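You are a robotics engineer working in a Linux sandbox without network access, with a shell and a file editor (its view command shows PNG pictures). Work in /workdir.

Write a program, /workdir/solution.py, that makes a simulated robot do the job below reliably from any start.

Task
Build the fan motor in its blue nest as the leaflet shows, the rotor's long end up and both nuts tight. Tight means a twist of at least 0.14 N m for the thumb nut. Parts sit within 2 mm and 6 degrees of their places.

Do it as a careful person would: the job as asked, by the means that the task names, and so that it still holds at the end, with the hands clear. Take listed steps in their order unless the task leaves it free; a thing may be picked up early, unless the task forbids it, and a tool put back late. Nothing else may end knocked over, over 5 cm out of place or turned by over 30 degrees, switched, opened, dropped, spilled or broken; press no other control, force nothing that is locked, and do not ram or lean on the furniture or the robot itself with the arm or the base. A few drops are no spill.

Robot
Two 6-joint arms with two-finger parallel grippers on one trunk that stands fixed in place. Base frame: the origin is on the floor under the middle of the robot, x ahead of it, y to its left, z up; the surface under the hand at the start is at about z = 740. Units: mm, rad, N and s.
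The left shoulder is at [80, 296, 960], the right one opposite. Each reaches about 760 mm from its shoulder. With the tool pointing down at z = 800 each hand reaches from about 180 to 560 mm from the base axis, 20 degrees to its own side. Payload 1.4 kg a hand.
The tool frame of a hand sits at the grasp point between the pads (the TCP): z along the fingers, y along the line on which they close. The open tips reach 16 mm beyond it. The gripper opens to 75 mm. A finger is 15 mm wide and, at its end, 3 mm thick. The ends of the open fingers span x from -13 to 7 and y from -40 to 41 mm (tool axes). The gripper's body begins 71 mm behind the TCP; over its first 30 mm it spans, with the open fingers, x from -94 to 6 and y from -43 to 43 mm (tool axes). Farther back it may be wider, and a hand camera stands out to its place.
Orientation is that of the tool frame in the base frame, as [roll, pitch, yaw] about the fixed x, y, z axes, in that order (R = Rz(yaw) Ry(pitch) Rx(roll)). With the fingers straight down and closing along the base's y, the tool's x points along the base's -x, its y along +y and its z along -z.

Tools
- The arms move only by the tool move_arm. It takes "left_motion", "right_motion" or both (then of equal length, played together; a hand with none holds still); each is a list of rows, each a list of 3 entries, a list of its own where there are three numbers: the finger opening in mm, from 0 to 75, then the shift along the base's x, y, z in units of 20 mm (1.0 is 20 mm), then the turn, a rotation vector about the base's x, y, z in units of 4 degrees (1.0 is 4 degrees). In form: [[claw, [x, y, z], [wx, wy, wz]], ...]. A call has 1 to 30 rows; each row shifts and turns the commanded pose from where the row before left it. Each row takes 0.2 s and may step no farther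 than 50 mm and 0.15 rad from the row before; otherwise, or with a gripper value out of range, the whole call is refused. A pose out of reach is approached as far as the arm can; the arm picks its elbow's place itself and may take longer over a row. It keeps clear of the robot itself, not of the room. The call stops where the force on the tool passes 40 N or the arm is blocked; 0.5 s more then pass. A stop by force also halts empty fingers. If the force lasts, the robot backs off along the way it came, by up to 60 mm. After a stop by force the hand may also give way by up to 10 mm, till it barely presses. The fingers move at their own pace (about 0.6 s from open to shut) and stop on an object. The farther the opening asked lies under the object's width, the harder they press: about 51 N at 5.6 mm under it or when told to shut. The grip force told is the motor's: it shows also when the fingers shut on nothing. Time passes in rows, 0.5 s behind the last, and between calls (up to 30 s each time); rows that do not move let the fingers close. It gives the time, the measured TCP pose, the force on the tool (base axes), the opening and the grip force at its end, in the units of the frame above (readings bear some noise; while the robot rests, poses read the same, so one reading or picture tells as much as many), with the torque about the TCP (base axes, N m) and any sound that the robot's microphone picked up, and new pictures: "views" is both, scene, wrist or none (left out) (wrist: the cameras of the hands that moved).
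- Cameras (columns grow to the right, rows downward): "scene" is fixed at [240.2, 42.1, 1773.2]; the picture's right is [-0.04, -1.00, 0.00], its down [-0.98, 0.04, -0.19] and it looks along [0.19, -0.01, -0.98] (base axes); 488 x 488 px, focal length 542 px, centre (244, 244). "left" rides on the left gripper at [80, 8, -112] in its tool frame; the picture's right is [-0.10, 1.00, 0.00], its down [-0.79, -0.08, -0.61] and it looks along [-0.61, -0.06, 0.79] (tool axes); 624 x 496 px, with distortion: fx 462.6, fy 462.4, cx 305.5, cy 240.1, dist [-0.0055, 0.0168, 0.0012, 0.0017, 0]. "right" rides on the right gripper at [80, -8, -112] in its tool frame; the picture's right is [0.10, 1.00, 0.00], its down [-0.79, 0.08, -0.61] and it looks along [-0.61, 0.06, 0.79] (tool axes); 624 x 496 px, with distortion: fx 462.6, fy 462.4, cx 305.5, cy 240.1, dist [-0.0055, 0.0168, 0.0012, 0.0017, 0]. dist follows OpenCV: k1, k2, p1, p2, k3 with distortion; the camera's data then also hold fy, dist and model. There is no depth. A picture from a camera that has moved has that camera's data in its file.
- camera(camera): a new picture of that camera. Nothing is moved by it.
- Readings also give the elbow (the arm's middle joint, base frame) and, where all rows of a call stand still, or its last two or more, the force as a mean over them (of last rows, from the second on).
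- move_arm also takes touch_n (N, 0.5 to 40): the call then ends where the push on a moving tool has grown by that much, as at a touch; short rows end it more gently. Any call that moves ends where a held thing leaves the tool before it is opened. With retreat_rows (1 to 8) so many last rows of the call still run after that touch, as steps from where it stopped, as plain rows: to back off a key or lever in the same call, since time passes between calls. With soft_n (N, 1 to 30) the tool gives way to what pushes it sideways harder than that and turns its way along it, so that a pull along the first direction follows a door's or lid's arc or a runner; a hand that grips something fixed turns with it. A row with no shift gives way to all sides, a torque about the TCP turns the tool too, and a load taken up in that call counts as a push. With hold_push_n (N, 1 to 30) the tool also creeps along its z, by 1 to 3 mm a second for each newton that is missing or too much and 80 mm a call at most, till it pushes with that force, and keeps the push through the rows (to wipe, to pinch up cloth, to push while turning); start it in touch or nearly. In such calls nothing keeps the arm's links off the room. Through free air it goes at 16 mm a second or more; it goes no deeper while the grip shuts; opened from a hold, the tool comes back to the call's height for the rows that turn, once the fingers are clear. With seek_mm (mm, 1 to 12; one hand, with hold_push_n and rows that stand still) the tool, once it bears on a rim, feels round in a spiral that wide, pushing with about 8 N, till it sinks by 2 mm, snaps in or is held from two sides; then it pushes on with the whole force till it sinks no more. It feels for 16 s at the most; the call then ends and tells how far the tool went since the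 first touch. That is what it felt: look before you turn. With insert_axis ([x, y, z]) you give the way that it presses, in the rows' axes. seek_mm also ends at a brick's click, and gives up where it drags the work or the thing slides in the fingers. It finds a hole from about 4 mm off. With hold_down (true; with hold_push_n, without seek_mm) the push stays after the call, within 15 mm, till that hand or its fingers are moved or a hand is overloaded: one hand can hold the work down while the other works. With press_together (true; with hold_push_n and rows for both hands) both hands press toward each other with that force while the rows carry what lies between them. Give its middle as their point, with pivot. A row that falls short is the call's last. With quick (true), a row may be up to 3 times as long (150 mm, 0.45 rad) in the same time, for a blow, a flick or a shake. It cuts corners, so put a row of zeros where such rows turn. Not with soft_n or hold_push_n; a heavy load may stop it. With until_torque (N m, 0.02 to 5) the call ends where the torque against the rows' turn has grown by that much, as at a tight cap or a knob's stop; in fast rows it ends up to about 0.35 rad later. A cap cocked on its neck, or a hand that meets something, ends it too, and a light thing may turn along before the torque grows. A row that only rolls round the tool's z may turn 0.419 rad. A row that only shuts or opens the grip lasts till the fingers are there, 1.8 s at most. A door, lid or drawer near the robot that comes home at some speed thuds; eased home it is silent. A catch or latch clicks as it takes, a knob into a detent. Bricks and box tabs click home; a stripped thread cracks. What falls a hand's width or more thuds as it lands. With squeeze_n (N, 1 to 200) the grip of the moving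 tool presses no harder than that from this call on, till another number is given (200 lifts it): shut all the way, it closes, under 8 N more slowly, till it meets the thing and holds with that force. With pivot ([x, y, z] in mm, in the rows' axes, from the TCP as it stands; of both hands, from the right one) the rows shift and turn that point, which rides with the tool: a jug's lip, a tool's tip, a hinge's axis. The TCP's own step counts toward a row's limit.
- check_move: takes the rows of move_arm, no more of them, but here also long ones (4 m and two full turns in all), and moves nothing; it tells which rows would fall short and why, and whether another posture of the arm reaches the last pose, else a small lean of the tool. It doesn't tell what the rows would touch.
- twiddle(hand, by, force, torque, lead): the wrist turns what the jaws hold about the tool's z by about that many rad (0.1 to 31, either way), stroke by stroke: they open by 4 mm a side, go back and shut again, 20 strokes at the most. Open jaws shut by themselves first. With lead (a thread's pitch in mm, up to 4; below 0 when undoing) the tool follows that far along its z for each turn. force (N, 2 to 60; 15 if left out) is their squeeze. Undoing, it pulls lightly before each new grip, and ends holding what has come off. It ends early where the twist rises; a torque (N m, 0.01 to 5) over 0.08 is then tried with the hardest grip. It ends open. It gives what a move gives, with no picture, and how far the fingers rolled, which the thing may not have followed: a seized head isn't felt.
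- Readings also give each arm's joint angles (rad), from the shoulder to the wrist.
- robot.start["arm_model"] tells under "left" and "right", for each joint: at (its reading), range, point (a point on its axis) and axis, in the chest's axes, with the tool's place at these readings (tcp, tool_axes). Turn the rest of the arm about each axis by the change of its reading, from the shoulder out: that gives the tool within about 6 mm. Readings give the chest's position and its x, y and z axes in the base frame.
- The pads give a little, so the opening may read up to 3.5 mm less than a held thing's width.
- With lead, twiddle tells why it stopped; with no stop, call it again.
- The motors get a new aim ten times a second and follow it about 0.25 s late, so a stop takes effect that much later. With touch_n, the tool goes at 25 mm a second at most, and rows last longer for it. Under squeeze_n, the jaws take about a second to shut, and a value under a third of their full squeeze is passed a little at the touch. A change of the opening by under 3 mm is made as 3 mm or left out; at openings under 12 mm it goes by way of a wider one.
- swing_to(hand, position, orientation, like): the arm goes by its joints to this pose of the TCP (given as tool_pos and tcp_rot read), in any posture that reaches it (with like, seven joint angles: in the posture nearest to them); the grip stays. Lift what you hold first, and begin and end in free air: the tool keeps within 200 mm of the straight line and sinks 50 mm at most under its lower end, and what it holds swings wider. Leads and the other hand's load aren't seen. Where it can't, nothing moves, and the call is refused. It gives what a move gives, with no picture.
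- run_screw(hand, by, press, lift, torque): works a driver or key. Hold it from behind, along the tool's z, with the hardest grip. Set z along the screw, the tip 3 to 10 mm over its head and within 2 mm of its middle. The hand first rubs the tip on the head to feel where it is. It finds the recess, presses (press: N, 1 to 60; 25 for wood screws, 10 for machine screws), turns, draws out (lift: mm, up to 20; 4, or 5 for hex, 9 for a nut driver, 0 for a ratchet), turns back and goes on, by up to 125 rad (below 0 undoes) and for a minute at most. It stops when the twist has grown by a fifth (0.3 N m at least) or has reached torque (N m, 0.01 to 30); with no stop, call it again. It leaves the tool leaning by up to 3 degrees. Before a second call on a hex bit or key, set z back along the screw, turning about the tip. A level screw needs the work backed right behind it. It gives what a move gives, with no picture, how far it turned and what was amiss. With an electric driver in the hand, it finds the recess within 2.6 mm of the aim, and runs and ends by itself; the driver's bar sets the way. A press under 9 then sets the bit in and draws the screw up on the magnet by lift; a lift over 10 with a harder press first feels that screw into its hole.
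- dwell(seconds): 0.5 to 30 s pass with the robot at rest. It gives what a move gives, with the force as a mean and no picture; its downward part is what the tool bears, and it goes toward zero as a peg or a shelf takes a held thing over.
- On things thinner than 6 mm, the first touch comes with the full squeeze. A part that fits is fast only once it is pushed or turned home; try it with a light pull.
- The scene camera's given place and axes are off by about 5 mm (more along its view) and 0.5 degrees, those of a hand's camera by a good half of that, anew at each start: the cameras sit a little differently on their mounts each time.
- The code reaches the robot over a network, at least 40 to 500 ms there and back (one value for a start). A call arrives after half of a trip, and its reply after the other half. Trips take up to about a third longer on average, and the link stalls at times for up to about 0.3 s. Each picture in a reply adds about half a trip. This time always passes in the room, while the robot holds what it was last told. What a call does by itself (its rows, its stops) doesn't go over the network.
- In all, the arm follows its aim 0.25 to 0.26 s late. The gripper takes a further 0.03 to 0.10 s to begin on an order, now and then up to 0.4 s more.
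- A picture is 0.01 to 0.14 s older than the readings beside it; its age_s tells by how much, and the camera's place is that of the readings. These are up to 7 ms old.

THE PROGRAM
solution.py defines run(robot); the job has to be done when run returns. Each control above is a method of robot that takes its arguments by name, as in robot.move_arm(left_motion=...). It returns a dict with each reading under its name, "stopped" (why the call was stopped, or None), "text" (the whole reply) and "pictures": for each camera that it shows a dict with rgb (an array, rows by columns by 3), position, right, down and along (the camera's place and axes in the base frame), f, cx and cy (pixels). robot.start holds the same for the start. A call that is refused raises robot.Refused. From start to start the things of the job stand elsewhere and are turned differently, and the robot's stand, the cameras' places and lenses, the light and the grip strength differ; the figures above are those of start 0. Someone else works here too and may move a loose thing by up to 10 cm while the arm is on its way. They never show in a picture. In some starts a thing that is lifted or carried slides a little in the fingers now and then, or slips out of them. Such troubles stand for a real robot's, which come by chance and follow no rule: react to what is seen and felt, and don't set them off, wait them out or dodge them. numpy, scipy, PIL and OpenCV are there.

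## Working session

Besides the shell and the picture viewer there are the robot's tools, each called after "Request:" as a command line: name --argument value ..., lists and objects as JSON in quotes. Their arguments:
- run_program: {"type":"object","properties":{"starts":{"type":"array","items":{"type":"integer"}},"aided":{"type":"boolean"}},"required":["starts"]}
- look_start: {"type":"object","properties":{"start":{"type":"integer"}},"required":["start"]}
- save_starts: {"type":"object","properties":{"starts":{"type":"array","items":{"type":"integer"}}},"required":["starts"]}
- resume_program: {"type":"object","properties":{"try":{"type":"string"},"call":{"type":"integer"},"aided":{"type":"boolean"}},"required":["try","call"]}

Start 0 reads:
time_s: 0.0
left_tool_pos: [315.5, 237.8, 1010.7]
left_tcp_rot: [-3.136, 0.006, -3.142]
left_ft_force: [-1.0, 0.9, -1.1]
left_torque: [0.01, -0.04, -0.03]
left_opening: 75.0
left_finger_force: 0.1
left_joint angles: [0.202, 0.129, 0.0, 1.566, 1.442, 1.567, 0.202]
left_elbow: [113.1, 289.0, 1221.9]
right_tool_pos: [266.5, -61.8, 965.2]
right_tcp_rot: [-3.14, 0.005, -3.136]
right_ft_force: [0.3, -0.8, -0.2]
right_torque: [0.0, -0.02, 0.0]
right_opening: 75.0
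right_finger_force: 0.1
right_joint angles: [0.763, 0.281, 0.0, 1.562, 1.295, 1.576, 0.757]
right_elbow: [127.0, -236.1, 1214.1]
chest position: [-0.0, 0.2, 960.0]
chest axes: [[1.0, 0.0, 0.0], [0.0, 1.0, 0.0], [0.0, 0.0, 1.0]]
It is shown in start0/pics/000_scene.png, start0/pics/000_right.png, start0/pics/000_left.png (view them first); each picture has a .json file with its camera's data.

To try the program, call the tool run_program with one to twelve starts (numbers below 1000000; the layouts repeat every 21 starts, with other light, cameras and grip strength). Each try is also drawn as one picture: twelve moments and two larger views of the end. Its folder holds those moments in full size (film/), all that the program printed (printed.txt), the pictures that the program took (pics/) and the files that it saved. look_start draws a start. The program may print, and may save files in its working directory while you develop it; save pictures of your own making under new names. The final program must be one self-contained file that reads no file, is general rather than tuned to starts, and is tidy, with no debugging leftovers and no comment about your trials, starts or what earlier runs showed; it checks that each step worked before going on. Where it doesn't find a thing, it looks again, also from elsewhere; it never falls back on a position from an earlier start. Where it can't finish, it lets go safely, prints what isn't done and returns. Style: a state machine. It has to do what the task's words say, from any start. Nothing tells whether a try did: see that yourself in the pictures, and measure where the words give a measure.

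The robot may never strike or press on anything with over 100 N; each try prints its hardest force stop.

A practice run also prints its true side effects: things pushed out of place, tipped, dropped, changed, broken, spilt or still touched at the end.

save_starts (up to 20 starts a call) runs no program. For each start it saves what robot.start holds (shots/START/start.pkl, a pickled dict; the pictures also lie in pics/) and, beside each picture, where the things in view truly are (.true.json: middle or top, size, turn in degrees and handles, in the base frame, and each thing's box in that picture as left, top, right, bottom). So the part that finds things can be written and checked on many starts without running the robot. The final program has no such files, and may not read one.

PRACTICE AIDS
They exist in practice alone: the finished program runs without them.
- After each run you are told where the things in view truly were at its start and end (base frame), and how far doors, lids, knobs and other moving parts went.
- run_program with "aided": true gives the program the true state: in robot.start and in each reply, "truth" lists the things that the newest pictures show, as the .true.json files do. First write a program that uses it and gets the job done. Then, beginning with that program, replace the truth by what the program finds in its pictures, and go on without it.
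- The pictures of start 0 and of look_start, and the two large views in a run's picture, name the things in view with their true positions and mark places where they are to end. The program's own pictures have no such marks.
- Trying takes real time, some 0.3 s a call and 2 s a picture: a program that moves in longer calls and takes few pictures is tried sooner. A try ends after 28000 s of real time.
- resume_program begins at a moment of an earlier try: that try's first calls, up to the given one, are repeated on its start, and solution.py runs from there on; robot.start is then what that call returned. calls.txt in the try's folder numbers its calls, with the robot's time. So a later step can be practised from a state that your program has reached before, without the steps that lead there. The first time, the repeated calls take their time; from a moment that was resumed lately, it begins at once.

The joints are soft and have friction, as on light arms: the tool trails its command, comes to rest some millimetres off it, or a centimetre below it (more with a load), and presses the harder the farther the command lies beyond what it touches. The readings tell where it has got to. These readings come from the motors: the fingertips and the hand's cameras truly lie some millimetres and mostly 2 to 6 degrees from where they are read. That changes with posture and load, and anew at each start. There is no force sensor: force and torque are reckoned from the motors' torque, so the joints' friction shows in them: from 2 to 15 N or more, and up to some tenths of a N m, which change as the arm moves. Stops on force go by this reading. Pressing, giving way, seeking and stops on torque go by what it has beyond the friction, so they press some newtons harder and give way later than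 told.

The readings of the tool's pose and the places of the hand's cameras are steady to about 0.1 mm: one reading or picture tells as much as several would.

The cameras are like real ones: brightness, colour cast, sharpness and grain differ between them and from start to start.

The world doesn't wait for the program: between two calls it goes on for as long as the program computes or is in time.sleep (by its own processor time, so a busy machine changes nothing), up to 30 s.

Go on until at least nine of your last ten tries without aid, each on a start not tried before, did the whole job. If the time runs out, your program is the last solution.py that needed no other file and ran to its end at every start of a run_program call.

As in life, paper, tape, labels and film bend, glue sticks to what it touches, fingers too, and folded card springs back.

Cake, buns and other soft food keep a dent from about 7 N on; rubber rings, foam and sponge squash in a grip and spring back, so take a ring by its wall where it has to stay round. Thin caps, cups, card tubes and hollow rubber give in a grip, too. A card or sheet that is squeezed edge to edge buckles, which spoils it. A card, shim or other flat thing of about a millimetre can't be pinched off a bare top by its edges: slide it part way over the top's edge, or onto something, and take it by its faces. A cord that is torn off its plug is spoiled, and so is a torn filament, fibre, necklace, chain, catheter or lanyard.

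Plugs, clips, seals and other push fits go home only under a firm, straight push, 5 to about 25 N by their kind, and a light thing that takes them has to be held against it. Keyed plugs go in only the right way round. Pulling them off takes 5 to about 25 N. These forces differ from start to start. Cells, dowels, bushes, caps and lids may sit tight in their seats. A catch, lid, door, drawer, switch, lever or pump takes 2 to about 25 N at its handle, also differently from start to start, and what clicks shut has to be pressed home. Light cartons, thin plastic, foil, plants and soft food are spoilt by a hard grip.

```bash
cd /workdir; ls -laR . | head -50; cat start0/pics/*.json; nproc; free -g
```

```text
.:
total 16
drwxr-xr-x  4 agent agent 4096 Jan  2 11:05 .
drwxr-xr-x 22 root  root  4096 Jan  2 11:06 ..
drwxr-xr-x  2 agent agent 4096 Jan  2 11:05 pics
drwxr-xr-x  3 agent agent 4096 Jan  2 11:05 start0

./pics:
total 8
drwxr-xr-x 2 agent agent 4096 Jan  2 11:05 .
drwxr-xr-x 4 agent agent 4096 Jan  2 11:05 ..

./start0:
total 12
drwxr-xr-x 3 agent agent 4096 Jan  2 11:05 .
drwxr-xr-x 4 agent agent 4096 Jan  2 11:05 ..
drwxr-xr-x 2 agent agent 4096 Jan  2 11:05 pics

./start0/pics:
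total 1000
drwxr-xr-x 2 agent agent   4096 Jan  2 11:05 .
drwxr-xr-x 3 agent agent   4096 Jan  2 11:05 ..
-rw-r--r-- 1 agent agent    276 Jan  1  1970 000_left.json
-rw-r--r-- 1 agent agent 401641 Jan  1  1970 000_left.png
-rw-r--r-- 1 agent agent    274 Jan  1  1970 000_right.json
-rw-r--r-- 1 agent agent 288289 Jan  1  1970 000_right.png
-rw-r--r-- 1 agent agent    196 Jan  1  1970 000_scene.json
-rw-r--r-- 1 agent agent 304184 Jan  1  1970 000_scene.png
{"position": [234.3, 246.3, 1120.7], "right": [0.0973, 0.9952, -0.0021], "down": [0.7837, -0.0754, 0.6165], "along": [0.6134, -0.0616, -0.7874], "f": 462.6, "cx": 305.5, "cy": 240.1, "fy": 462.4, "dist": [-0.0055, 0.0168, 0.0012, 0.0017, 0], "model": "radial", "age_s": 0.087}{"position": [186.3, -70.6, 1075.1], "right": [-0.1026, 0.9947, -0.0001], "down": [0.7834, 0.0808, 0.6163], "along": [0.613, 0.0631, -0.7875], "f": 462.6, "cx": 305.5, "cy": 240.1, "fy": 462.4, "dist": [-0.0055, 0.0168, 0.0012, 0.0017, 0], "model": "radial", "age_s": 0.115}{"position": [240.2, 42.1, 1773.2], "right": [-0.0389, -0.9992, 0.0], "down": [-0.9813, 0.0382, -0.1886], "along": [0.1885, -0.0073, -0.9821], "f": 541.6, "cx": 244.0, "cy": 244.0, "age_s": 0.092}2
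               total        used        free      shared  buff/cache   available
Mem:               3           0           3           0           0           3
Swap:              0           0           0
```

View /workdir/start0/pics/000_scene.png

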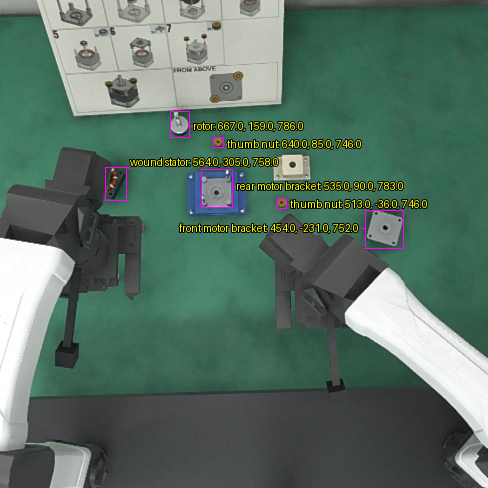

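View /workdir/start0/pics/000_right.png

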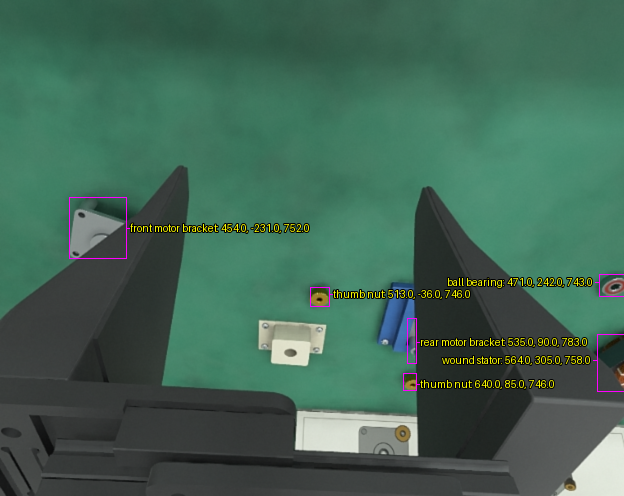

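View /workdir/start0/pics/000_left.png

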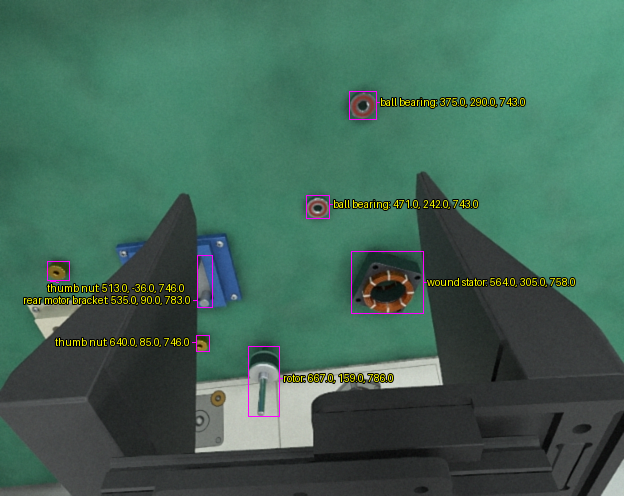

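Request:
save_starts --starts '[0,1,2,3,4,5,6,7,8,9,10,11,12,13,14,15,16,17,18,19]'

```text
shots/0: start.pkl, pics/000_scene.true.json, pics/000_right.true.json, pics/000_left.true.json
shots/1: start.pkl, pics/000_scene.true.json, pics/000_right.true.json, pics/000_left.true.json
shots/2: start.pkl, pics/000_scene.true.json, pics/000_right.true.json, pics/000_left.true.json
shots/3: start.pkl, pics/000_scene.true.json, pics/000_right.true.json, pics/000_left.true.json
shots/4: start.pkl, pics/000_scene.true.json, pics/000_right.true.json, pics/000_left.true.json
shots/5: start.pkl, pics/000_scene.true.json, pics/000_right.true.json, pics/000_left.true.json
shots/6: start.pkl, pics/000_scene.true.json, pics/000_right.true.json, pics/000_left.true.json
shots/7: start.pkl, pics/000_scene.true.json, pics/000_right.true.json, pics/000_left.true.json
shots/8: start.pkl, pics/000_scene.true.json, pics/000_right.true.json, pics/000_left.true.json
shots/9: start.pkl, pics/000_scene.true.json, pics/000_right.true.json, pics/000_left.true.json
shots/10: start.pkl, pics/000_scene.true.json, pics/000_right.true.json, pics/000_left.true.json
shots/11: start.pkl, pics/000_scene.true.json, pics/000_right.true.json, pics/000_left.true.json
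shots/12: start.pkl, pics/000_scene.true.json, pics/000_right.true.json, pics/000_left.true.json
shots/13: start.pkl, pics/000_scene.true.json, pics/000_right.true.json, pics/000_left.true.json
shots/14: start.pkl, pics/000_scene.true.json, pics/000_right.true.json, pics/000_left.true.json
shots/15: start.pkl, pics/000_scene.true.json, pics/000_right.true.json, pics/000_left.true.json
shots/16: start.pkl, pics/000_scene.true.json, pics/000_right.true.json, pics/000_left.true.json
shots/17: start.pkl, pics/000_scene.true.json, pics/000_right.true.json, pics/000_left.true.json
shots/18: start.pkl, pics/000_scene.true.json, pics/000_right.true.json, pics/000_left.true.json
shots/19: start.pkl, pics/000_scene.true.json, pics/000_right.true.json, pics/000_left.true.json
```

Request:
look_start --start 1

```text
time_s: 0.0
left_tool_pos: [302.1, 142.9, 998.8]
left_tcp_rot: [-3.128, 0.005, 3.138]
left_ft_force: [0.3, -0.6, -0.4]
left_torque: [-0.02, 0.02, -0.02]
left_opening: 74.9
left_finger_force: 0.1
left_joint angles: [0.497, 0.201, 0.0, 1.529, 1.401, 1.56, 0.496]
left_elbow: [124.1, 264.9, 1219.0]
right_tool_pos: [318.1, -105.4, 965.8]
right_tcp_rot: [-3.14, 0.011, -3.137]
right_ft_force: [-0.4, -0.6, 0.2]
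right_torque: [0.0, -0.02, 0.0]
right_opening: 74.9
right_finger_force: 0.0
right_joint angles: [0.576, 0.33, 0.0, 1.494, 1.309, 1.578, 0.571]
right_elbow: [148.3, -243.1, 1210.1]
chest position: [0.1, 0.0, 960.0]
chest axes: [[1.0, -0.0002, 0.0], [0.0002, 1.0, 0.0], [0.0, 0.0, 1.0]]
pictures: runs/002_start1/pics/000_scene.png, runs/002_start1/pics/000_right.png, runs/002_start1/pics/000_left.png
```

```bash
cd /workdir; ls -R runs shots/0; for f in shots/0/pics/*.true.json; do echo $f; cat $f; echo; done; python3 -c "
import pickle
s=pickle.load(open('shots/0/start.pkl','rb'))
for k,v in s.items():
    if k=='pictures':
        for c,p in v.items(): print(c,{a:(b.shape if a=='rgb' else b) for a,b in p.items()})
    else: print(k,':',v)
"; python3 -V; pip list 2>/dev/null
```

```text
runs:
002_start1

runs/002_start1:
pics

runs/002_start1/pics:
000_left.json
000_left.png
000_right.json
000_right.png
000_scene.json
000_scene.png

shots/0:
pics
start.pkl

shots/0/pics:
000_left.json
000_left.png
000_left.true.json
000_right.json
000_right.png
000_right.true.json
000_scene.json
000_scene.png
000_scene.true.json
shots/0/pics/000_left.true.json
{"time_s": 0.0, "things": [{"name": "ball bearing", "centre": [375.0, 290.0, 743.0], "size": [22.0, 22.0, 7.0], "yaw": 59.0, "tilt": 0, "foot_top_z": [740.0, 747.0], "box": [349, 91, 376, 119]}, {"name": "ball bearing", "centre": [471.0, 242.0, 743.0], "size": [22.0, 22.0, 7.0], "yaw": 153.0, "tilt": 0, "foot_top_z": [740.0, 747.0], "box": [306, 195, 329, 218]}, {"name": "wound stator", "centre": [564.0, 305.0, 758.0], "size": [58.0, 58.0, 36.0], "yaw": -24.0, "tilt": 0, "foot_top_z": [740.0, 776.0], "box": [351, 251, 423, 313]}, {"name": "rotor", "centre": [667.0, 159.0, 786.0], "size": [35.0, 35.0, 93.0], "yaw": -28.0, "tilt": 0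, "foot_top_z": [740.0, 833.0], "box": [248, 346, 279, 416]}, {"name": "front motor bracket", "centre": [454.0, -231.0, 752.0], "size": [58.0, 58.0, 24.0], "yaw": 71.0, "tilt": 0, "foot_top_z": [740.0, 764.0]}, {"name": "thumb nut", "centre": [640.0, 85.0, 746.0], "size": [18.0, 18.0, 12.0], "yaw": -143.0, "tilt": 0, "foot_top_z": [740.0, 752.0], "box": [196, 335, 209, 351]}, {"name": "thumb nut", "centre": [513.0, -36.0, 746.0], "size": [18.0, 18.0, 12.0], "yaw": 20.0, "tilt": 0, "foot_top_z": [740.0, 752.0], "box": [47, 261, 69, 280]}, {"name": "rear motor bracket", "centre": [535.0, 90.0, 783.0], "size": [58.0, 58.0, 70.0], "yaw": -90.0, "tilt": 0, "foot_top_z": [748.0, 818.0], "box": [197, 255, 212, 307]}]}
shots/0/pics/000_right.true.json
{"time_s": 0.0, "things": [{"name": "ball bearing", "centre": [375.0, 290.0, 743.0], "size": [22.0, 22.0, 7.0], "yaw": 59.0, "tilt": 0, "foot_top_z": [740.0, 747.0]}, {"name": "ball bearing", "centre": [471.0, 242.0, 743.0], "size": [22.0, 22.0, 7.0], "yaw": 153.0, "tilt": 0, "foot_top_z": [740.0, 747.0], "box": [599, 274, 628, 296]}, {"name": "wound stator", "centre": [564.0, 305.0, 758.0], "size": [58.0, 58.0, 36.0], "yaw": -24.0, "tilt": 0, "foot_top_z": [740.0, 776.0], "box": [597, 334, 630, 391]}, {"name": "rotor", "centre": [667.0, 159.0, 786.0], "size": [35.0, 35.0, 93.0], "yaw": -28.0, "tilt": 0, "foot_top_z": [740.0, 833.0]}, {"name": "front motor bracket", "centre": [454.0, -231.0, 752.0], "size": [58.0, 58.0, 24.0], "yaw": 71.0, "tilt": 0, "foot_top_z": [740.0, 764.0], "box": [69, 197, 126, 258]}, {"name": "thumb nut", "centre": [640.0, 85.0, 746.0], "size": [18.0, 18.0, 12.0], "yaw": -143.0, "tilt": 0, "foot_top_z": [740.0, 752.0], "box": [403, 373, 416, 390]}, {"name": "thumb nut", "centre": [513.0, -36.0, 746.0], "size":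 [18.0, 18.0, 12.0], "yaw": 20.0, "tilt": 0, "foot_top_z": [740.0, 752.0], "box": [310, 287, 329, 306]}, {"name": "rear motor bracket", "centre": [535.0, 90.0, 783.0], "size": [58.0, 58.0, 70.0], "yaw": -90.0, "tilt": 0, "foot_top_z": [748.0, 818.0], "box": [407, 318, 416, 363]}]}
shots/0/pics/000_scene.true.json
{"time_s": 0.0, "things": [{"name": "ball bearing", "centre": [375.0, 290.0, 743.0], "size": [22.0, 22.0, 7.0], "yaw": 59.0, "tilt": 0, "foot_top_z": [740.0, 747.0]}, {"name": "ball bearing", "centre": [471.0, 242.0, 743.0], "size": [22.0, 22.0, 7.0], "yaw": 153.0, "tilt": 0, "foot_top_z": [740.0, 747.0]}, {"name": "wound stator", "centre": [564.0, 305.0, 758.0], "size": [58.0, 58.0, 36.0], "yaw": -24.0, "tilt": 0, "foot_top_z": [740.0, 776.0], "box": [105, 167, 126, 200]}, {"name": "rotor", "centre": [667.0, 159.0, 786.0], "size": [35.0, 35.0, 93.0], "yaw": -28.0, "tilt": 0, "foot_top_z": [740.0, 833.0], "box": [170, 111, 189, 137]}, {"name": "front motor bracket", "centre": [454.0, -231.0, 752.0], "size": [58.0, 58.0, 24.0], "yaw": 71.0, "tilt": 0, "foot_top_z": [740.0, 764.0], "box": [365, 210, 403, 248]}, {"name": "thumb nut", "centre": [640.0, 85.0, 746.0], "size": [18.0, 18.0, 12.0], "yaw": -143.0, "tilt": 0, "foot_top_z": [740.0, 752.0], "box": [213, 137, 223, 147]}, {"name": "thumb nut", "centre": [513.0, -36.0, 746.0], "size": [18.0, 18.0, 12.0], "yaw": 20.0, "tilt": 0, "foot_top_z": [740.0, 752.0], "box": [277, 198, 286, 208]}, {"name": "rear motor bracket", "centre": [535.0, 90.0, 783.0], "size": [58.0, 58.0, 70.0], "yaw": -90.0, "tilt": 0, "foot_top_z": [748.0, 818.0], "box": [201, 169, 232, 207]}]}
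stopped : None
text : time_s: 0.0
left_tool_pos: [315.5, 237.8, 1010.7]
left_tcp_rot: [-3.136, 0.006, -3.142]
left_ft_force: [-1.0, 0.9, -1.1]
left_torque: [0.01, -0.04, -0.03]
left_opening: 75.0
left_finger_force: 0.1
left_joint angles: [0.202, 0.129, 0.0, 1.566, 1.442, 1.567, 0.202]
left_elbow: [113.1, 289.0, 1221.9]
right_tool_pos: [266.5, -61.8, 965.2]
right_tcp_rot: [-3.14, 0.005, -3.136]
right_ft_force: [0.3, -0.8, -0.2]
right_torque: [0.0, -0.02, 0.0]
right_opening: 75.0
right_finger_force: 0.1
right_joint angles: [0.763, 0.281, 0.0, 1.562, 1.295, 1.576, 0.757]
right_elbow: [127.0, -236.1, 1214.1]
chest position: [-0.0, 0.2, 960.0]
chest axes: [[1.0, 0.0, 0.0], [0.0, 1.0, 0.0], [0.0, 0.0, 1.0]]
time_s : 0.0
left_tool_pos : [315.5, 237.8, 1010.7]
left_tcp_rot : [-3.136, 0.006, -3.142]
left_ft_force : [-1.0, 0.9, -1.1]
left_torque : [0.01, -0.04, -0.03]
left_opening : 75.0
left_finger_force : 0.1
left_joint angles : [0.202, 0.129, 0.0, 1.566, 1.442, 1.567, 0.202]
left_elbow : [113.1, 289.0, 1221.9]
right_tool_pos : [266.5, -61.8, 965.2]
right_tcp_rot : [-3.14, 0.005, -3.136]
right_ft_force : [0.3, -0.8, -0.2]
right_torque : [0.0, -0.02, 0.0]
right_opening : 75.0
right_finger_force : 0.1
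right_joint angles : [0.763, 0.281, 0.0, 1.562, 1.295, 1.576, 0.757]
right_elbow : [127.0, -236.1, 1214.1]
chest position : [-0.0, 0.2, 960.0]
chest axes : [[1.0, 0.0, 0.0], [0.0, 1.0, 0.0], [0.0, 0.0, 1.0]]
scene {'position': array([ 240.2,   42.1, 1773.2]), 'right': array([-0.0389, -0.9992,  0.    ]), 'down': array([-0.9813,  0.0382, -0.1886]), 'along': array([ 0.1885, -0.0073, -0.9821]), 'f': 541.6, 'cx': 244.0, 'cy': 244.0, 'age_s': 0.092, 'rgb': (488, 488, 3)}
right {'position': array([ 186.3,  -70.6, 1075.1]), 'right': array([-1.026e-01,  9.947e-01, -1.000e-04]), 'down': array([0.7834, 0.0808, 0.6163]), 'along': array([ 0.613 ,  0.0631, -0.7875]), 'f': 462.6, 'cx': 305.5, 'cy': 240.1, 'fy': 462.4, 'dist': array([-0.0055,  0.0168,  0.0012,  0.0017,  0.    ]), 'model': 'radial', 'age_s': 0.115, 'rgb': (496, 624, 3)}
left {'position': array([ 234.3,  246.3, 1120.7]), 'right': array([ 0.0973,  0.9952, -0.0021]), 'down': array([ 0.7837, -0.0754,  0.6165]), 'along': array([ 0.6134, -0.0616, -0.7874]), 'f': 462.6, 'cx': 305.5, 'cy': 240.1, 'fy': 462.4, 'dist': array([-0.0055,  0.0168,  0.0012,  0.0017,  0.    ]), 'model': 'radial', 'age_s': 0.087, 'rgb': (496, 624, 3)}
arm_model : {'left': {'at': [0.20263, 0.12898, 0.0, 1.56556, 1.44112, 1.56731, 0.20263], 'range': [[-2.58309, 3.01942], [-1.53589, 2.05949], [0.0, 0.0], [0.03491, 3.05433], [-1.53589, 1.53589], [0.03491, 3.10669], [-2.05949, 2.05949]], 'point': [[60.0, 300.0, -40.9], [79.6, 295.9, 0.0], [79.6, 295.9, 0.0], [112.8, 289.1, 261.8], [358.2, 238.7, 291.1], [397.4, 230.7, 217.4], [358.9, 238.5, 181.8]], 'axis': [[0.0, 0.0, -1.0], [0.2013, 0.9795, 0.0], [0.0, 0.0, 0.0], [0.2013, 0.9795, 0.0], [0.2013, 0.9795, 0.0], [0.9795, -0.2013, 0.006], [-0.0052, 0.0046, 1.0]], 'slides': [False, False, False, False, False, False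, False], 'tcp': [315.5, 237.9, 50.6], 'tool_axes': [[-1.0, -0.0001, -0.0052], [0.0, 1.0, -0.0046], [0.0052, -0.0046, -1.0]]}, 'right': {'at': [0.76341, 0.2803, 0.0, 1.56259, 1.29573, 1.57586, 0.75835], 'range': [[-2.58309, 3.01942], [-1.53589, 2.05949], [0.0, 0.0], [0.03491, 3.05433], [-1.53589, 1.53589], [0.03491, 3.10669], [-2.05949, 2.05949]], 'point': [[60.0, -300.0, -40.9], [74.4, -286.2, 0.0], [74.4, -286.2, 0.0], [127.2, -235.7, 253.7], [309.4, -61.4, 245.7], [338.1, -33.9, 171.8], [309.7, -61.3, 136.4]], 'axis': [[0.0, 0.0, 1.0], [-0.6913, 0.7225, 0.0], [0.0, 0.0, 0.0], [-0.6913, 0.7225, 0.0], [-0.6913, 0.7225, 0.0], [-0.7225, -0.6913, -0.003], [0.0056, -0.0015, -1.0]], 'slides': [False, False, False, False, False, False, False], 'tcp': [266.5, -61.7, 5.1], 'tool_axes': [[-1.0, -0.005, -0.0056], [-0.005, 1.0, -0.0016], [0.0056, -0.0015, -1.0]]}}
Python 3.13.15
```

View /workdir/runs/002_start1/pics/000_scene.png

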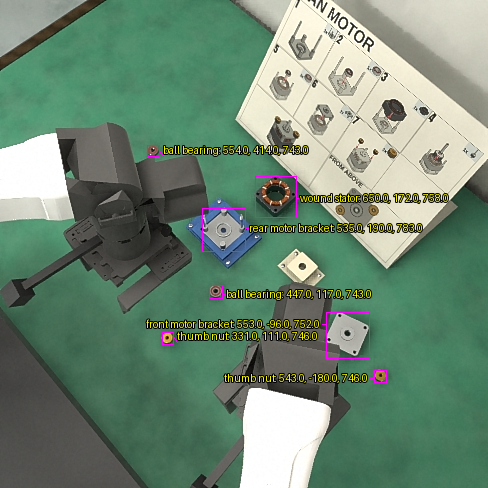

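```bash
cd /workdir; mkdir -p tmp; cat > mont.py <<'E'
import pickle, numpy as np, cv2, json
ims=[]
for i in range(20):
    s=pickle.load(open(f'shots/{i}/start.pkl','rb'))
    im=s['pictures']['scene']['rgb'][:,:,::-1].copy()
    cv2.putText(im,str(i),(5,20),0,0.7,(0,255,255),2)
    ims.append(im)
    t={}
    for c in ['scene','left','right']:
        for th in json.load(open(f'shots/{i}/pics/000_{c}.true.json'))['things']:
            t[(th['name'],tuple(th['centre']))]=th
    print(i, s['left_tool_pos'], s['right_tool_pos'], s['pictures']['scene']['position'], s['pictures']['scene']['f'],s['chest position'])
    for k,th in t.items(): print('    ',th['name'],th['centre'],th['size'],th['yaw'],th['tilt'],th['foot_top_z'])
for k in range(0,20,6):
    a=ims[k:k+6]
    while len(a)<6:a.append(np.zeros_like(ims[0]))
    a=[cv2.resize(x,(488,488)) for x in a]
    cv2.imwrite(f'tmp/m{k}.png',np.vstack([np.hstack(a[:3]),np.hstack(a[3:])]))
E
python3 mont.py
```

```text
0 [315.5, 237.8, 1010.7] [266.5, -61.8, 965.2] [ 240.2   42.1 1773.2] 541.6 [-0.0, 0.2, 960.0]
     ball bearing [375.0, 290.0, 743.0] [22.0, 22.0, 7.0] 59.0 0 [740.0, 747.0]
     ball bearing [471.0, 242.0, 743.0] [22.0, 22.0, 7.0] 153.0 0 [740.0, 747.0]
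     wound stator [564.0, 305.0, 758.0] [58.0, 58.0, 36.0] -24.0 0 [740.0, 776.0]
     rotor [667.0, 159.0, 786.0] [35.0, 35.0, 93.0] -28.0 0 [740.0, 833.0]
     front motor bracket [454.0, -231.0, 752.0] [58.0, 58.0, 24.0] 71.0 0 [740.0, 764.0]
     thumb nut [640.0, 85.0, 746.0] [18.0, 18.0, 12.0] -143.0 0 [740.0, 752.0]
     thumb nut [513.0, -36.0, 746.0] [18.0, 18.0, 12.0] 20.0 0 [740.0, 752.0]
     rear motor bracket [535.0, 90.0, 783.0] [58.0, 58.0, 70.0] -90.0 0 [748.0, 818.0]
1 [302.1, 142.9, 998.8] [318.1, -105.4, 965.8] [ 275.6 -134.7 1679.4] 558.7 [0.1, 0.0, 960.0]
     ball bearing [447.0, 117.0, 743.0] [22.0, 22.0, 7.0] 10.0 0 [740.0, 747.0]
     ball bearing [554.0, 414.0, 743.0] [22.0, 22.0, 7.0] 34.0 0 [740.0, 747.0]
     wound stator [650.0, 172.0, 758.0] [58.0, 58.0, 36.0] -180.0 0 [740.0, 776.0]
     rotor [419.0, 237.0, 786.0] [35.0, 35.0, 93.0] -60.0 0 [740.0, 833.0]
     front motor bracket [553.0, -96.0, 752.0] [58.0, 58.0, 24.0] 109.0 0 [740.0, 764.0]
     thumb nut [331.0, 111.0, 746.0] [18.0, 18.0, 12.0] -154.0 0 [740.0, 752.0]
     thumb nut [543.0, -180.0, 746.0] [18.0, 18.0, 12.0] -48.0 0 [740.0, 752.0]
     rear motor bracket [535.0, 190.0, 783.0] [58.0, 58.0, 70.0] -90.0 0 [748.0, 818.0]
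2 [266.9, 458.8, 1023.3] [301.6, -141.8, 965.8] [ 280.3  276.3 1755.3] 561.7 [0.0, 0.0, 960.0]
     ball bearing [653.0, -1.0, 743.0] [22.0, 22.0, 7.0] -92.0 0 [740.0, 747.0]
     ball bearing [451.0, 244.0, 743.0] [22.0, 22.0, 7.0] 97.0 0 [740.0, 747.0]
     wound stator [550.0, 179.0, 758.0] [58.0, 58.0, 36.0] 141.0 0 [740.0, 776.0]
     rotor [651.0, 152.0, 786.0] [35.0, 35.0, 93.0] 0.0 0 [740.0, 833.0]
     front motor bracket [400.0, -45.0, 752.0] [58.0, 58.0, 24.0] 44.0 0 [740.0, 764.0]
     thumb nut [461.0, 170.0, 746.0] [18.0, 18.0, 12.0] -140.0 0 [740.0, 752.0]
     thumb nut [542.0, -231.0, 746.0] [18.0, 18.0, 12.0] 5.0 0 [740.0, 752.0]
     rear motor bracket [535.0, 40.0, 783.0] [58.0, 58.0, 70.0] -90.0 0 [748.0, 818.0]
3 [296.0, 261.7, 1014.1] [298.3, -397.5, 963.2] [ 299.1 -206.6 1771.9] 554.8 [-0.0, -0.0, 960.1]
     ball bearing [472.0, 294.0, 743.0] [22.0, 22.0, 7.0] -137.0 0 [740.0, 747.0]
     ball bearing [496.0, -4.0, 743.0] [22.0, 22.0, 7.0] 70.0 0 [740.0, 747.0]
     wound stator [631.0, 168.0, 758.0] [58.0, 58.0, 36.0] -161.0 0 [740.0, 776.0]
     rotor [515.0, -62.0, 786.0] [35.0, 35.0, 93.0] -133.0 0 [740.0, 833.0]
     front motor bracket [390.0, -64.0, 752.0] [58.0, 58.0, 24.0] 76.0 0 [740.0, 764.0]
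     thumb nut [582.0, 289.0, 746.0] [18.0, 18.0, 12.0] -27.0 0 [740.0, 752.0]
     thumb nut [424.0, 184.0, 746.0] [18.0, 18.0, 12.0] -149.0 0 [740.0, 752.0]
     rear motor bracket [535.0, 140.0, 783.0] [58.0, 58.0, 70.0] -90.0 0 [748.0, 818.0]
4 [314.6, 108.1, 987.6] [298.9, -148.7, 965.5] [ 247.8  666.5 1342.6] 487.3 [0.0, 0.1, 960.1]
     ball bearing [394.0, -120.0, 743.0] [22.0, 22.0, 7.0] -128.0 0 [740.0, 747.0]
     ball bearing [458.0, 155.0, 743.0] [22.0, 22.0, 7.0] -105.0 0 [740.0, 747.0]
     wound stator [564.0, 141.0, 758.0] [58.0, 58.0, 36.0] 31.0 0 [740.0, 776.0]
     rotor [668.0, 31.0, 786.0] [35.0, 35.0, 93.0] 56.0 0 [740.0, 833.0]
     front motor bracket [362.0, -219.0, 752.0] [58.0, 58.0, 24.0] 57.0 0 [740.0, 764.0]
     thumb nut [449.0, -50.0, 746.0] [18.0, 18.0, 12.0] -62.0 0 [740.0, 752.0]
     thumb nut [336.0, -56.0, 746.0] [18.0, 18.0, 12.0] -129.0 0 [740.0, 752.0]
     rear motor bracket [535.0, -10.0, 783.0] [58.0, 58.0, 70.0] -90.0 0 [748.0, 818.0]
5 [304.7, 390.9, 1000.3] [201.3, -521.6, 964.6] [ 248.2  -81.8 1863.5] 420.5 [-0.0, -0.1, 959.9]
     ball bearing [431.0, -84.0, 743.0] [22.0, 22.0, 7.0] 134.0 0 [740.0, 747.0]
     ball bearing [648.0, 218.0, 743.0] [22.0, 22.0, 7.0] 31.0 0 [740.0, 747.0]
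     wound stator [393.0, 3.0, 758.0] [58.0, 58.0, 36.0] -178.0 0 [740.0, 776.0]
     rotor [619.0, 61.0, 786.0] [35.0, 35.0, 93.0] 45.0 0 [740.0, 833.0]
     front motor bracket [424.0, -304.0, 752.0] [58.0, 58.0, 24.0] -109.0 0 [740.0, 764.0]
     thumb nut [655.0, -30.0, 746.0] [18.0, 18.0, 12.0] -157.0 0 [740.0, 752.0]
     thumb nut [518.0, -383.0, 746.0] [18.0, 18.0, 12.0] 24.0 0 [740.0, 752.0]
6 [261.2, 464.2, 964.1] [312.1, -115.1, 965.5] [ 313.9  255.9 1785.2] 588.5 [-0.1, 0.1, 959.9]
     ball bearing [424.0, -34.0, 743.0] [22.0, 22.0, 7.0] -44.0 0 [740.0, 747.0]
     ball bearing [519.0, 102.0, 743.0] [22.0, 22.0, 7.0] 67.0 0 [740.0, 747.0]
     wound stator [565.0, 215.0, 758.0] [58.0, 58.0, 36.0] -113.0 0 [740.0, 776.0]
     rotor [461.0, 23.0, 786.0] [35.0, 35.0, 93.0] -98.0 0 [740.0, 833.0]
     front motor bracket [548.0, -287.0, 752.0] [58.0, 58.0, 24.0] -144.0 0 [740.0, 764.0]
     thumb nut [431.0, 91.0, 746.0] [18.0, 18.0, 12.0] -148.0 0 [740.0, 752.0]
     thumb nut [600.0, 130.0, 746.0] [18.0, 18.0, 12.0] 106.0 0 [740.0, 752.0]
     rear motor bracket [585.0, -10.0, 783.0] [58.0, 58.0, 70.0] -90.0 0 [748.0, 818.0]
7 [280.1, 442.1, 964.4] [280.1, -179.3, 1020.9] [ 279.   233.2 1745.6] 524.8 [0.1, 0.1, 960.1]
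     ball bearing [628.0, -36.0, 743.0] [22.0, 22.0, 7.0] 79.0 0 [740.0, 747.0]
     ball bearing [508.0, 285.0, 743.0] [22.0, 22.0, 7.0] 90.0 0 [740.0, 747.0]
     wound stator [552.0, 144.0, 758.0] [58.0, 58.0, 36.0] 84.0 0 [740.0, 776.0]
     rotor [653.0, -165.0, 786.0] [35.0, 35.0, 93.0] -140.0 0 [740.0, 833.0]
     front motor bracket [458.0, -261.0, 752.0] [58.0, 58.0, 24.0] 138.0 0 [740.0, 764.0]
     thumb nut [485.0, 122.0, 746.0] [18.0, 18.0, 12.0] -124.0 0 [740.0, 752.0]
     thumb nut [435.0, -109.0, 746.0] [18.0, 18.0, 12.0] 109.0 0 [740.0, 752.0]
     rear motor bracket [535.0, -10.0, 783.0] [58.0, 58.0, 70.0] -90.0 0 [748.0, 818.0]
8 [269.6, 453.7, 963.4] [294.5, -155.9, 1012.0] [ 249.8  342.  1789.8] 538.6 [-0.1, -0.0, 959.9]
     ball bearing [688.0, 43.0, 743.0] [22.0, 22.0, 7.0] -108.0 0 [740.0, 747.0]
     ball bearing [368.0, 77.0, 743.0] [22.0, 22.0, 7.0] 169.0 0 [740.0, 747.0]
     wound stator [531.0, 164.0, 758.0] [58.0, 58.0, 36.0] 123.0 0 [740.0, 776.0]
     rotor [414.0, 21.0, 786.0] [35.0, 35.0, 93.0] 66.0 0 [740.0, 833.0]
     front motor bracket [426.0, -86.0, 752.0] [58.0, 58.0, 24.0] -178.0 0 [740.0, 764.0]
     thumb nut [465.0, 79.0, 746.0] [18.0, 18.0, 12.0] 5.0 0 [740.0, 752.0]
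     thumb nut [368.0, -227.0, 746.0] [18.0, 18.0, 12.0] -146.0 0 [740.0, 752.0]
     rear motor bracket [535.0, -10.0, 783.0] [58.0, 58.0, 70.0] -90.0 0 [748.0, 818.0]
9 [215.1, 512.4, 1018.0] [271.4, -20.7, 993.3] [ 140.2  221.7 1765.4] 564.0 [0.1, 0.1, 960.0]
     ball bearing [436.0, 452.0, 743.0] [22.0, 22.0, 7.0] 1.0 0 [740.0, 747.0]
     ball bearing [483.0, 100.0, 743.0] [22.0, 22.0, 7.0] 41.0 0 [740.0, 747.0]
     wound stator [662.0, 44.0, 758.0] [58.0, 58.0, 36.0] 40.0 0 [740.0, 776.0]
     rotor [470.0, 44.0, 786.0] [35.0, 35.0, 93.0] -138.0 0 [740.0, 833.0]
     front motor bracket [371.0, 148.0, 752.0] [58.0, 58.0, 24.0] -74.0 0 [740.0, 764.0]
     thumb nut [579.0, 288.0, 746.0] [18.0, 18.0, 12.0] -91.0 0 [740.0, 752.0]
     thumb nut [662.0, -103.0, 746.0] [18.0, 18.0, 12.0] 128.0 0 [740.0, 752.0]
     rear motor bracket [535.0, 190.0, 783.0] [58.0, 58.0, 70.0] -90.0 0 [748.0, 818.0]
10 [311.3, 244.7, 988.4] [267.3, -56.1, 965.4] [  84.8  356.9 2026.7] 670.4 [0.0, -0.1, 959.8]
     ball bearing [447.0, 14.0, 743.0] [22.0, 22.0, 7.0] -66.0 0 [740.0, 747.0]
     ball bearing [522.0, 347.0, 743.0] [22.0, 22.0, 7.0] 114.0 0 [740.0, 747.0]
     wound stator [660.0, 298.0, 758.0] [58.0, 58.0, 36.0] 90.0 0 [740.0, 776.0]
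     rotor [377.0, 37.0, 786.0] [35.0, 35.0, 93.0] -85.0 0 [740.0, 833.0]
     front motor bracket [386.0, 133.0, 752.0] [58.0, 58.0, 24.0] 27.0 0 [740.0, 764.0]
     thumb nut [391.0, 314.0, 746.0] [18.0, 18.0, 12.0] 116.0 0 [740.0, 752.0]
     thumb nut [504.0, -53.0, 746.0] [18.0, 18.0, 12.0] 100.0 0 [740.0, 752.0]
     rear motor bracket [535.0, 190.0, 783.0] [58.0, 58.0, 70.0] -90.0 0 [748.0, 818.0]
11 [300.7, 141.6, 966.0] [306.9, -128.2, 965.3] [ 307.9 -161.7 1693. ] 504.7 [-0.1, 0.1, 959.9]
     ball bearing [439.0, 90.0, 743.0] [22.0, 22.0, 7.0] -29.0 0 [740.0, 747.0]
     ball bearing [390.0, 182.0, 743.0] [22.0, 22.0, 7.0] 96.0 0 [740.0, 747.0]
     wound stator [481.0, 213.0, 758.0] [58.0, 58.0, 36.0] 102.0 0 [740.0, 776.0]
     rotor [433.0, 13.0, 786.0] [35.0, 35.0, 93.0] -5.0 0 [740.0, 833.0]
     front motor bracket [620.0, -196.0, 752.0] [58.0, 58.0, 24.0] 105.0 0 [740.0, 764.0]
     thumb nut [654.0, -73.0, 746.0] [18.0, 18.0, 12.0] 161.0 0 [740.0, 752.0]
     thumb nut [550.0, -296.0, 746.0] [18.0, 18.0, 12.0] -51.0 0 [740.0, 752.0]
     rear motor bracket [535.0, 40.0, 783.0] [58.0, 58.0, 70.0] -90.0 0 [748.0, 818.0]
12 [252.3, 100.9, 1021.9] [362.4, -250.5, 964.8] [ 196.1 -120.1 1730.3] 529.3 [0.1, -0.1, 960.0]
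     ball bearing [523.0, -116.0, 743.0] [22.0, 22.0, 7.0] -78.0 0 [740.0, 747.0]
     ball bearing [310.0, 13.0, 743.0] [22.0, 22.0, 7.0] 24.0 0 [740.0, 747.0]
     wound stator [588.0, 111.0, 758.0] [58.0, 58.0, 36.0] 162.0 0 [740.0, 776.0]
     rotor [507.0, -344.0, 786.0] [35.0, 35.0, 93.0] 135.0 0 [740.0, 833.0]
     front motor bracket [355.0, -60.0, 752.0] [58.0, 58.0, 24.0] -50.0 0 [740.0, 764.0]
     thumb nut [404.0, 43.0, 746.0] [18.0, 18.0, 12.0] 129.0 0 [740.0, 752.0]
     thumb nut [380.0, -211.0, 746.0] [18.0, 18.0, 12.0] 22.0 0 [740.0, 752.0]
     rear motor bracket [535.0, -10.0, 783.0] [58.0, 58.0, 70.0] -90.0 0 [748.0, 818.0]
13 [313.6, 108.5, 966.0] [256.3, -472.3, 963.3] [ -22.7  569.2 1211.1] 484.3 [-0.0, -0.0, 960.0]
     ball bearing [382.0, 134.0, 743.0] [22.0, 22.0, 7.0] 10.0 0 [740.0, 747.0]
     ball bearing [594.0, 199.0, 743.0] [22.0, 22.0, 7.0] 114.0 0 [740.0, 747.0]
     wound stator [604.0, 95.0, 758.0] [58.0, 58.0, 36.0] 164.0 0 [740.0, 776.0]
     rotor [418.0, -258.0, 786.0] [35.0, 35.0, 93.0] -180.0 0 [740.0, 833.0]
     front motor bracket [430.0, -124.0, 752.0] [58.0, 58.0, 24.0] 14.0 0 [740.0, 764.0]
     thumb nut [359.0, -1.0, 746.0] [18.0, 18.0, 12.0] 126.0 0 [740.0, 752.0]
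     thumb nut [418.0, -200.0, 746.0] [18.0, 18.0, 12.0] -31.0 0 [740.0, 752.0]
     rear motor bracket [535.0, -10.0, 783.0] [58.0, 58.0, 70.0] -90.0 0 [748.0, 818.0]
14 [304.9, 133.9, 1017.0] [255.0, -472.5, 987.4] [ 195.1 -278.  1745.4] 590.0 [-0.0, 0.1, 960.4]
     ball bearing [530.0, 134.0, 743.0] [22.0, 22.0, 7.0] -82.0 0 [740.0, 747.0]
     ball bearing [490.0, 4.0, 743.0] [22.0, 22.0, 7.0] -60.0 0 [740.0, 747.0]
     wound stator [645.0, 136.0, 758.0] [58.0, 58.0, 36.0] 85.0 0 [740.0, 776.0]
     rotor [530.0, -341.0, 786.0] [35.0, 35.0, 93.0] 102.0 0 [740.0, 833.0]
     front motor bracket [534.0, -160.0, 752.0] [58.0, 58.0, 24.0] 131.0 0 [740.0, 764.0]
     thumb nut [449.0, -25.0, 746.0] [18.0, 18.0, 12.0] -85.0 0 [740.0, 752.0]
     thumb nut [542.0, -230.0, 746.0] [18.0, 18.0, 12.0] -162.0 0 [740.0, 752.0]
     rear motor bracket [585.0, -10.0, 783.0] [58.0, 58.0, 70.0] -90.0 0 [748.0, 818.0]
15 [261.8, 468.5, 964.5] [264.4, -459.9, 1010.3] [  31.5 -145.  1775.8] 538.5 [-0.0, 0.1, 960.0]
     ball bearing [304.0, -2.0, 743.0] [22.0, 22.0, 7.0] 117.0 0 [740.0, 747.0]
     ball bearing [568.0, 275.0, 743.0] [22.0, 22.0, 7.0] 108.0 0 [740.0, 747.0]
     wound stator [616.0, 204.0, 758.0] [58.0, 58.0, 36.0] -43.0 0 [740.0, 776.0]
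     rotor [626.0, 99.0, 786.0] [35.0, 35.0, 93.0] 109.0 0 [740.0, 833.0]
     front motor bracket [375.0, -185.0, 752.0] [58.0, 58.0, 24.0] 115.0 0 [740.0, 764.0]
     thumb nut [613.0, 33.0, 746.0] [18.0, 18.0, 12.0] -58.0 0 [740.0, 752.0]
     thumb nut [471.0, -79.0, 746.0] [18.0, 18.0, 12.0] 56.0 0 [740.0, 752.0]
16 [255.5, 469.2, 963.8] [268.7, -456.3, 985.7] [ 217.3 -178.9 1824.4] 644.7 [-0.0, 0.2, 959.9]
     ball bearing [398.0, -2.0, 743.0] [22.0, 22.0, 7.0] -67.0 0 [740.0, 747.0]
     ball bearing [659.0, 207.0, 743.0] [22.0, 22.0, 7.0] 108.0 0 [740.0, 747.0]
     wound stator [411.0, 94.0, 758.0] [58.0, 58.0, 36.0] 44.0 0 [740.0, 776.0]
     rotor [639.0, 150.0, 786.0] [35.0, 35.0, 93.0] 8.0 0 [740.0, 833.0]
     front motor bracket [636.0, 60.0, 752.0] [58.0, 58.0, 24.0] -173.0 0 [740.0, 764.0]
     thumb nut [511.0, -96.0, 746.0] [18.0, 18.0, 12.0] -142.0 0 [740.0, 752.0]
     thumb nut [502.0, -151.0, 746.0] [18.0, 18.0, 12.0] 167.0 0 [740.0, 752.0]
17 [312.4, 120.9, 965.7] [287.2, -169.7, 997.6] [  84.3   13.7 2091.6] 670.4 [0.1, 0.1, 959.8]
     ball bearing [420.0, 45.0, 743.0] [22.0, 22.0, 7.0] 137.0 0 [740.0, 747.0]
     ball bearing [439.0, 317.0, 743.0] [22.0, 22.0, 7.0] 74.0 0 [740.0, 747.0]
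     wound stator [318.0, 209.0, 758.0] [58.0, 58.0, 36.0] -63.0 0 [740.0, 776.0]
     rotor [602.0, 20.0, 786.0] [35.0, 35.0, 93.0] 76.0 0 [740.0, 833.0]
     front motor bracket [439.0, -249.0, 752.0] [58.0, 58.0, 24.0] 156.0 0 [740.0, 764.0]
     thumb nut [499.0, -63.0, 746.0] [18.0, 18.0, 12.0] -63.0 0 [740.0, 752.0]
     thumb nut [515.0, -119.0, 746.0] [18.0, 18.0, 12.0] 158.0 0 [740.0, 752.0]
     rear motor bracket [535.0, 40.0, 783.0] [58.0, 58.0, 70.0] -90.0 0 [748.0, 818.0]
18 [247.8, 484.0, 996.9] [278.6, -445.6, 988.2] [ 282.8  791.2 1472.6] 524.1 [0.1, 0.0, 960.0]
     ball bearing [625.0, 250.0, 743.0] [22.0, 22.0, 7.0] 173.0 0 [740.0, 747.0]
     ball bearing [517.0, -14.0, 743.0] [22.0, 22.0, 7.0] -42.0 0 [740.0, 747.0]
     wound stator [395.0, 327.0, 758.0] [58.0, 58.0, 36.0] -100.0 0 [740.0, 776.0]
     rotor [425.0, -32.0, 786.0] [35.0, 35.0, 93.0] 118.0 0 [740.0, 833.0]
     front motor bracket [562.0, -166.0, 752.0] [58.0, 58.0, 24.0] -21.0 0 [740.0, 764.0]
     thumb nut [507.0, 192.0, 746.0] [18.0, 18.0, 12.0] 14.0 0 [740.0, 752.0]
     thumb nut [531.0, -247.0, 746.0] [18.0, 18.0, 12.0] -146.0 0 [740.0, 752.0]
19 [312.0, 115.8, 966.2] [265.2, -459.1, 1009.1] [ 281.6 -264.9 1742.5] 534.5 [-0.0, 0.0, 960.1]
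     ball bearing [427.0, 136.0, 743.0] [22.0, 22.0, 7.0] -53.0 0 [740.0, 747.0]
     ball bearing [461.0, -22.0, 743.0] [22.0, 22.0, 7.0] 72.0 0 [740.0, 747.0]
     wound stator [437.0, 206.0, 758.0] [58.0, 58.0, 36.0] -118.0 0 [740.0, 776.0]
     rotor [513.0, 210.0, 786.0] [35.0, 35.0, 93.0] 77.0 0 [740.0, 833.0]
     front motor bracket [544.0, -271.0, 752.0] [58.0, 58.0, 24.0] 171.0 0 [740.0, 764.0]
     thumb nut [617.0, 113.0, 746.0] [18.0, 18.0, 12.0] 152.0 0 [740.0, 752.0]
     thumb nut [471.0, -136.0, 746.0] [18.0, 18.0, 12.0] -158.0 0 [740.0, 752.0]
     rear motor bracket [535.0, 90.0, 783.0] [58.0, 58.0, 70.0] -90.0 0 [748.0, 818.0]
```

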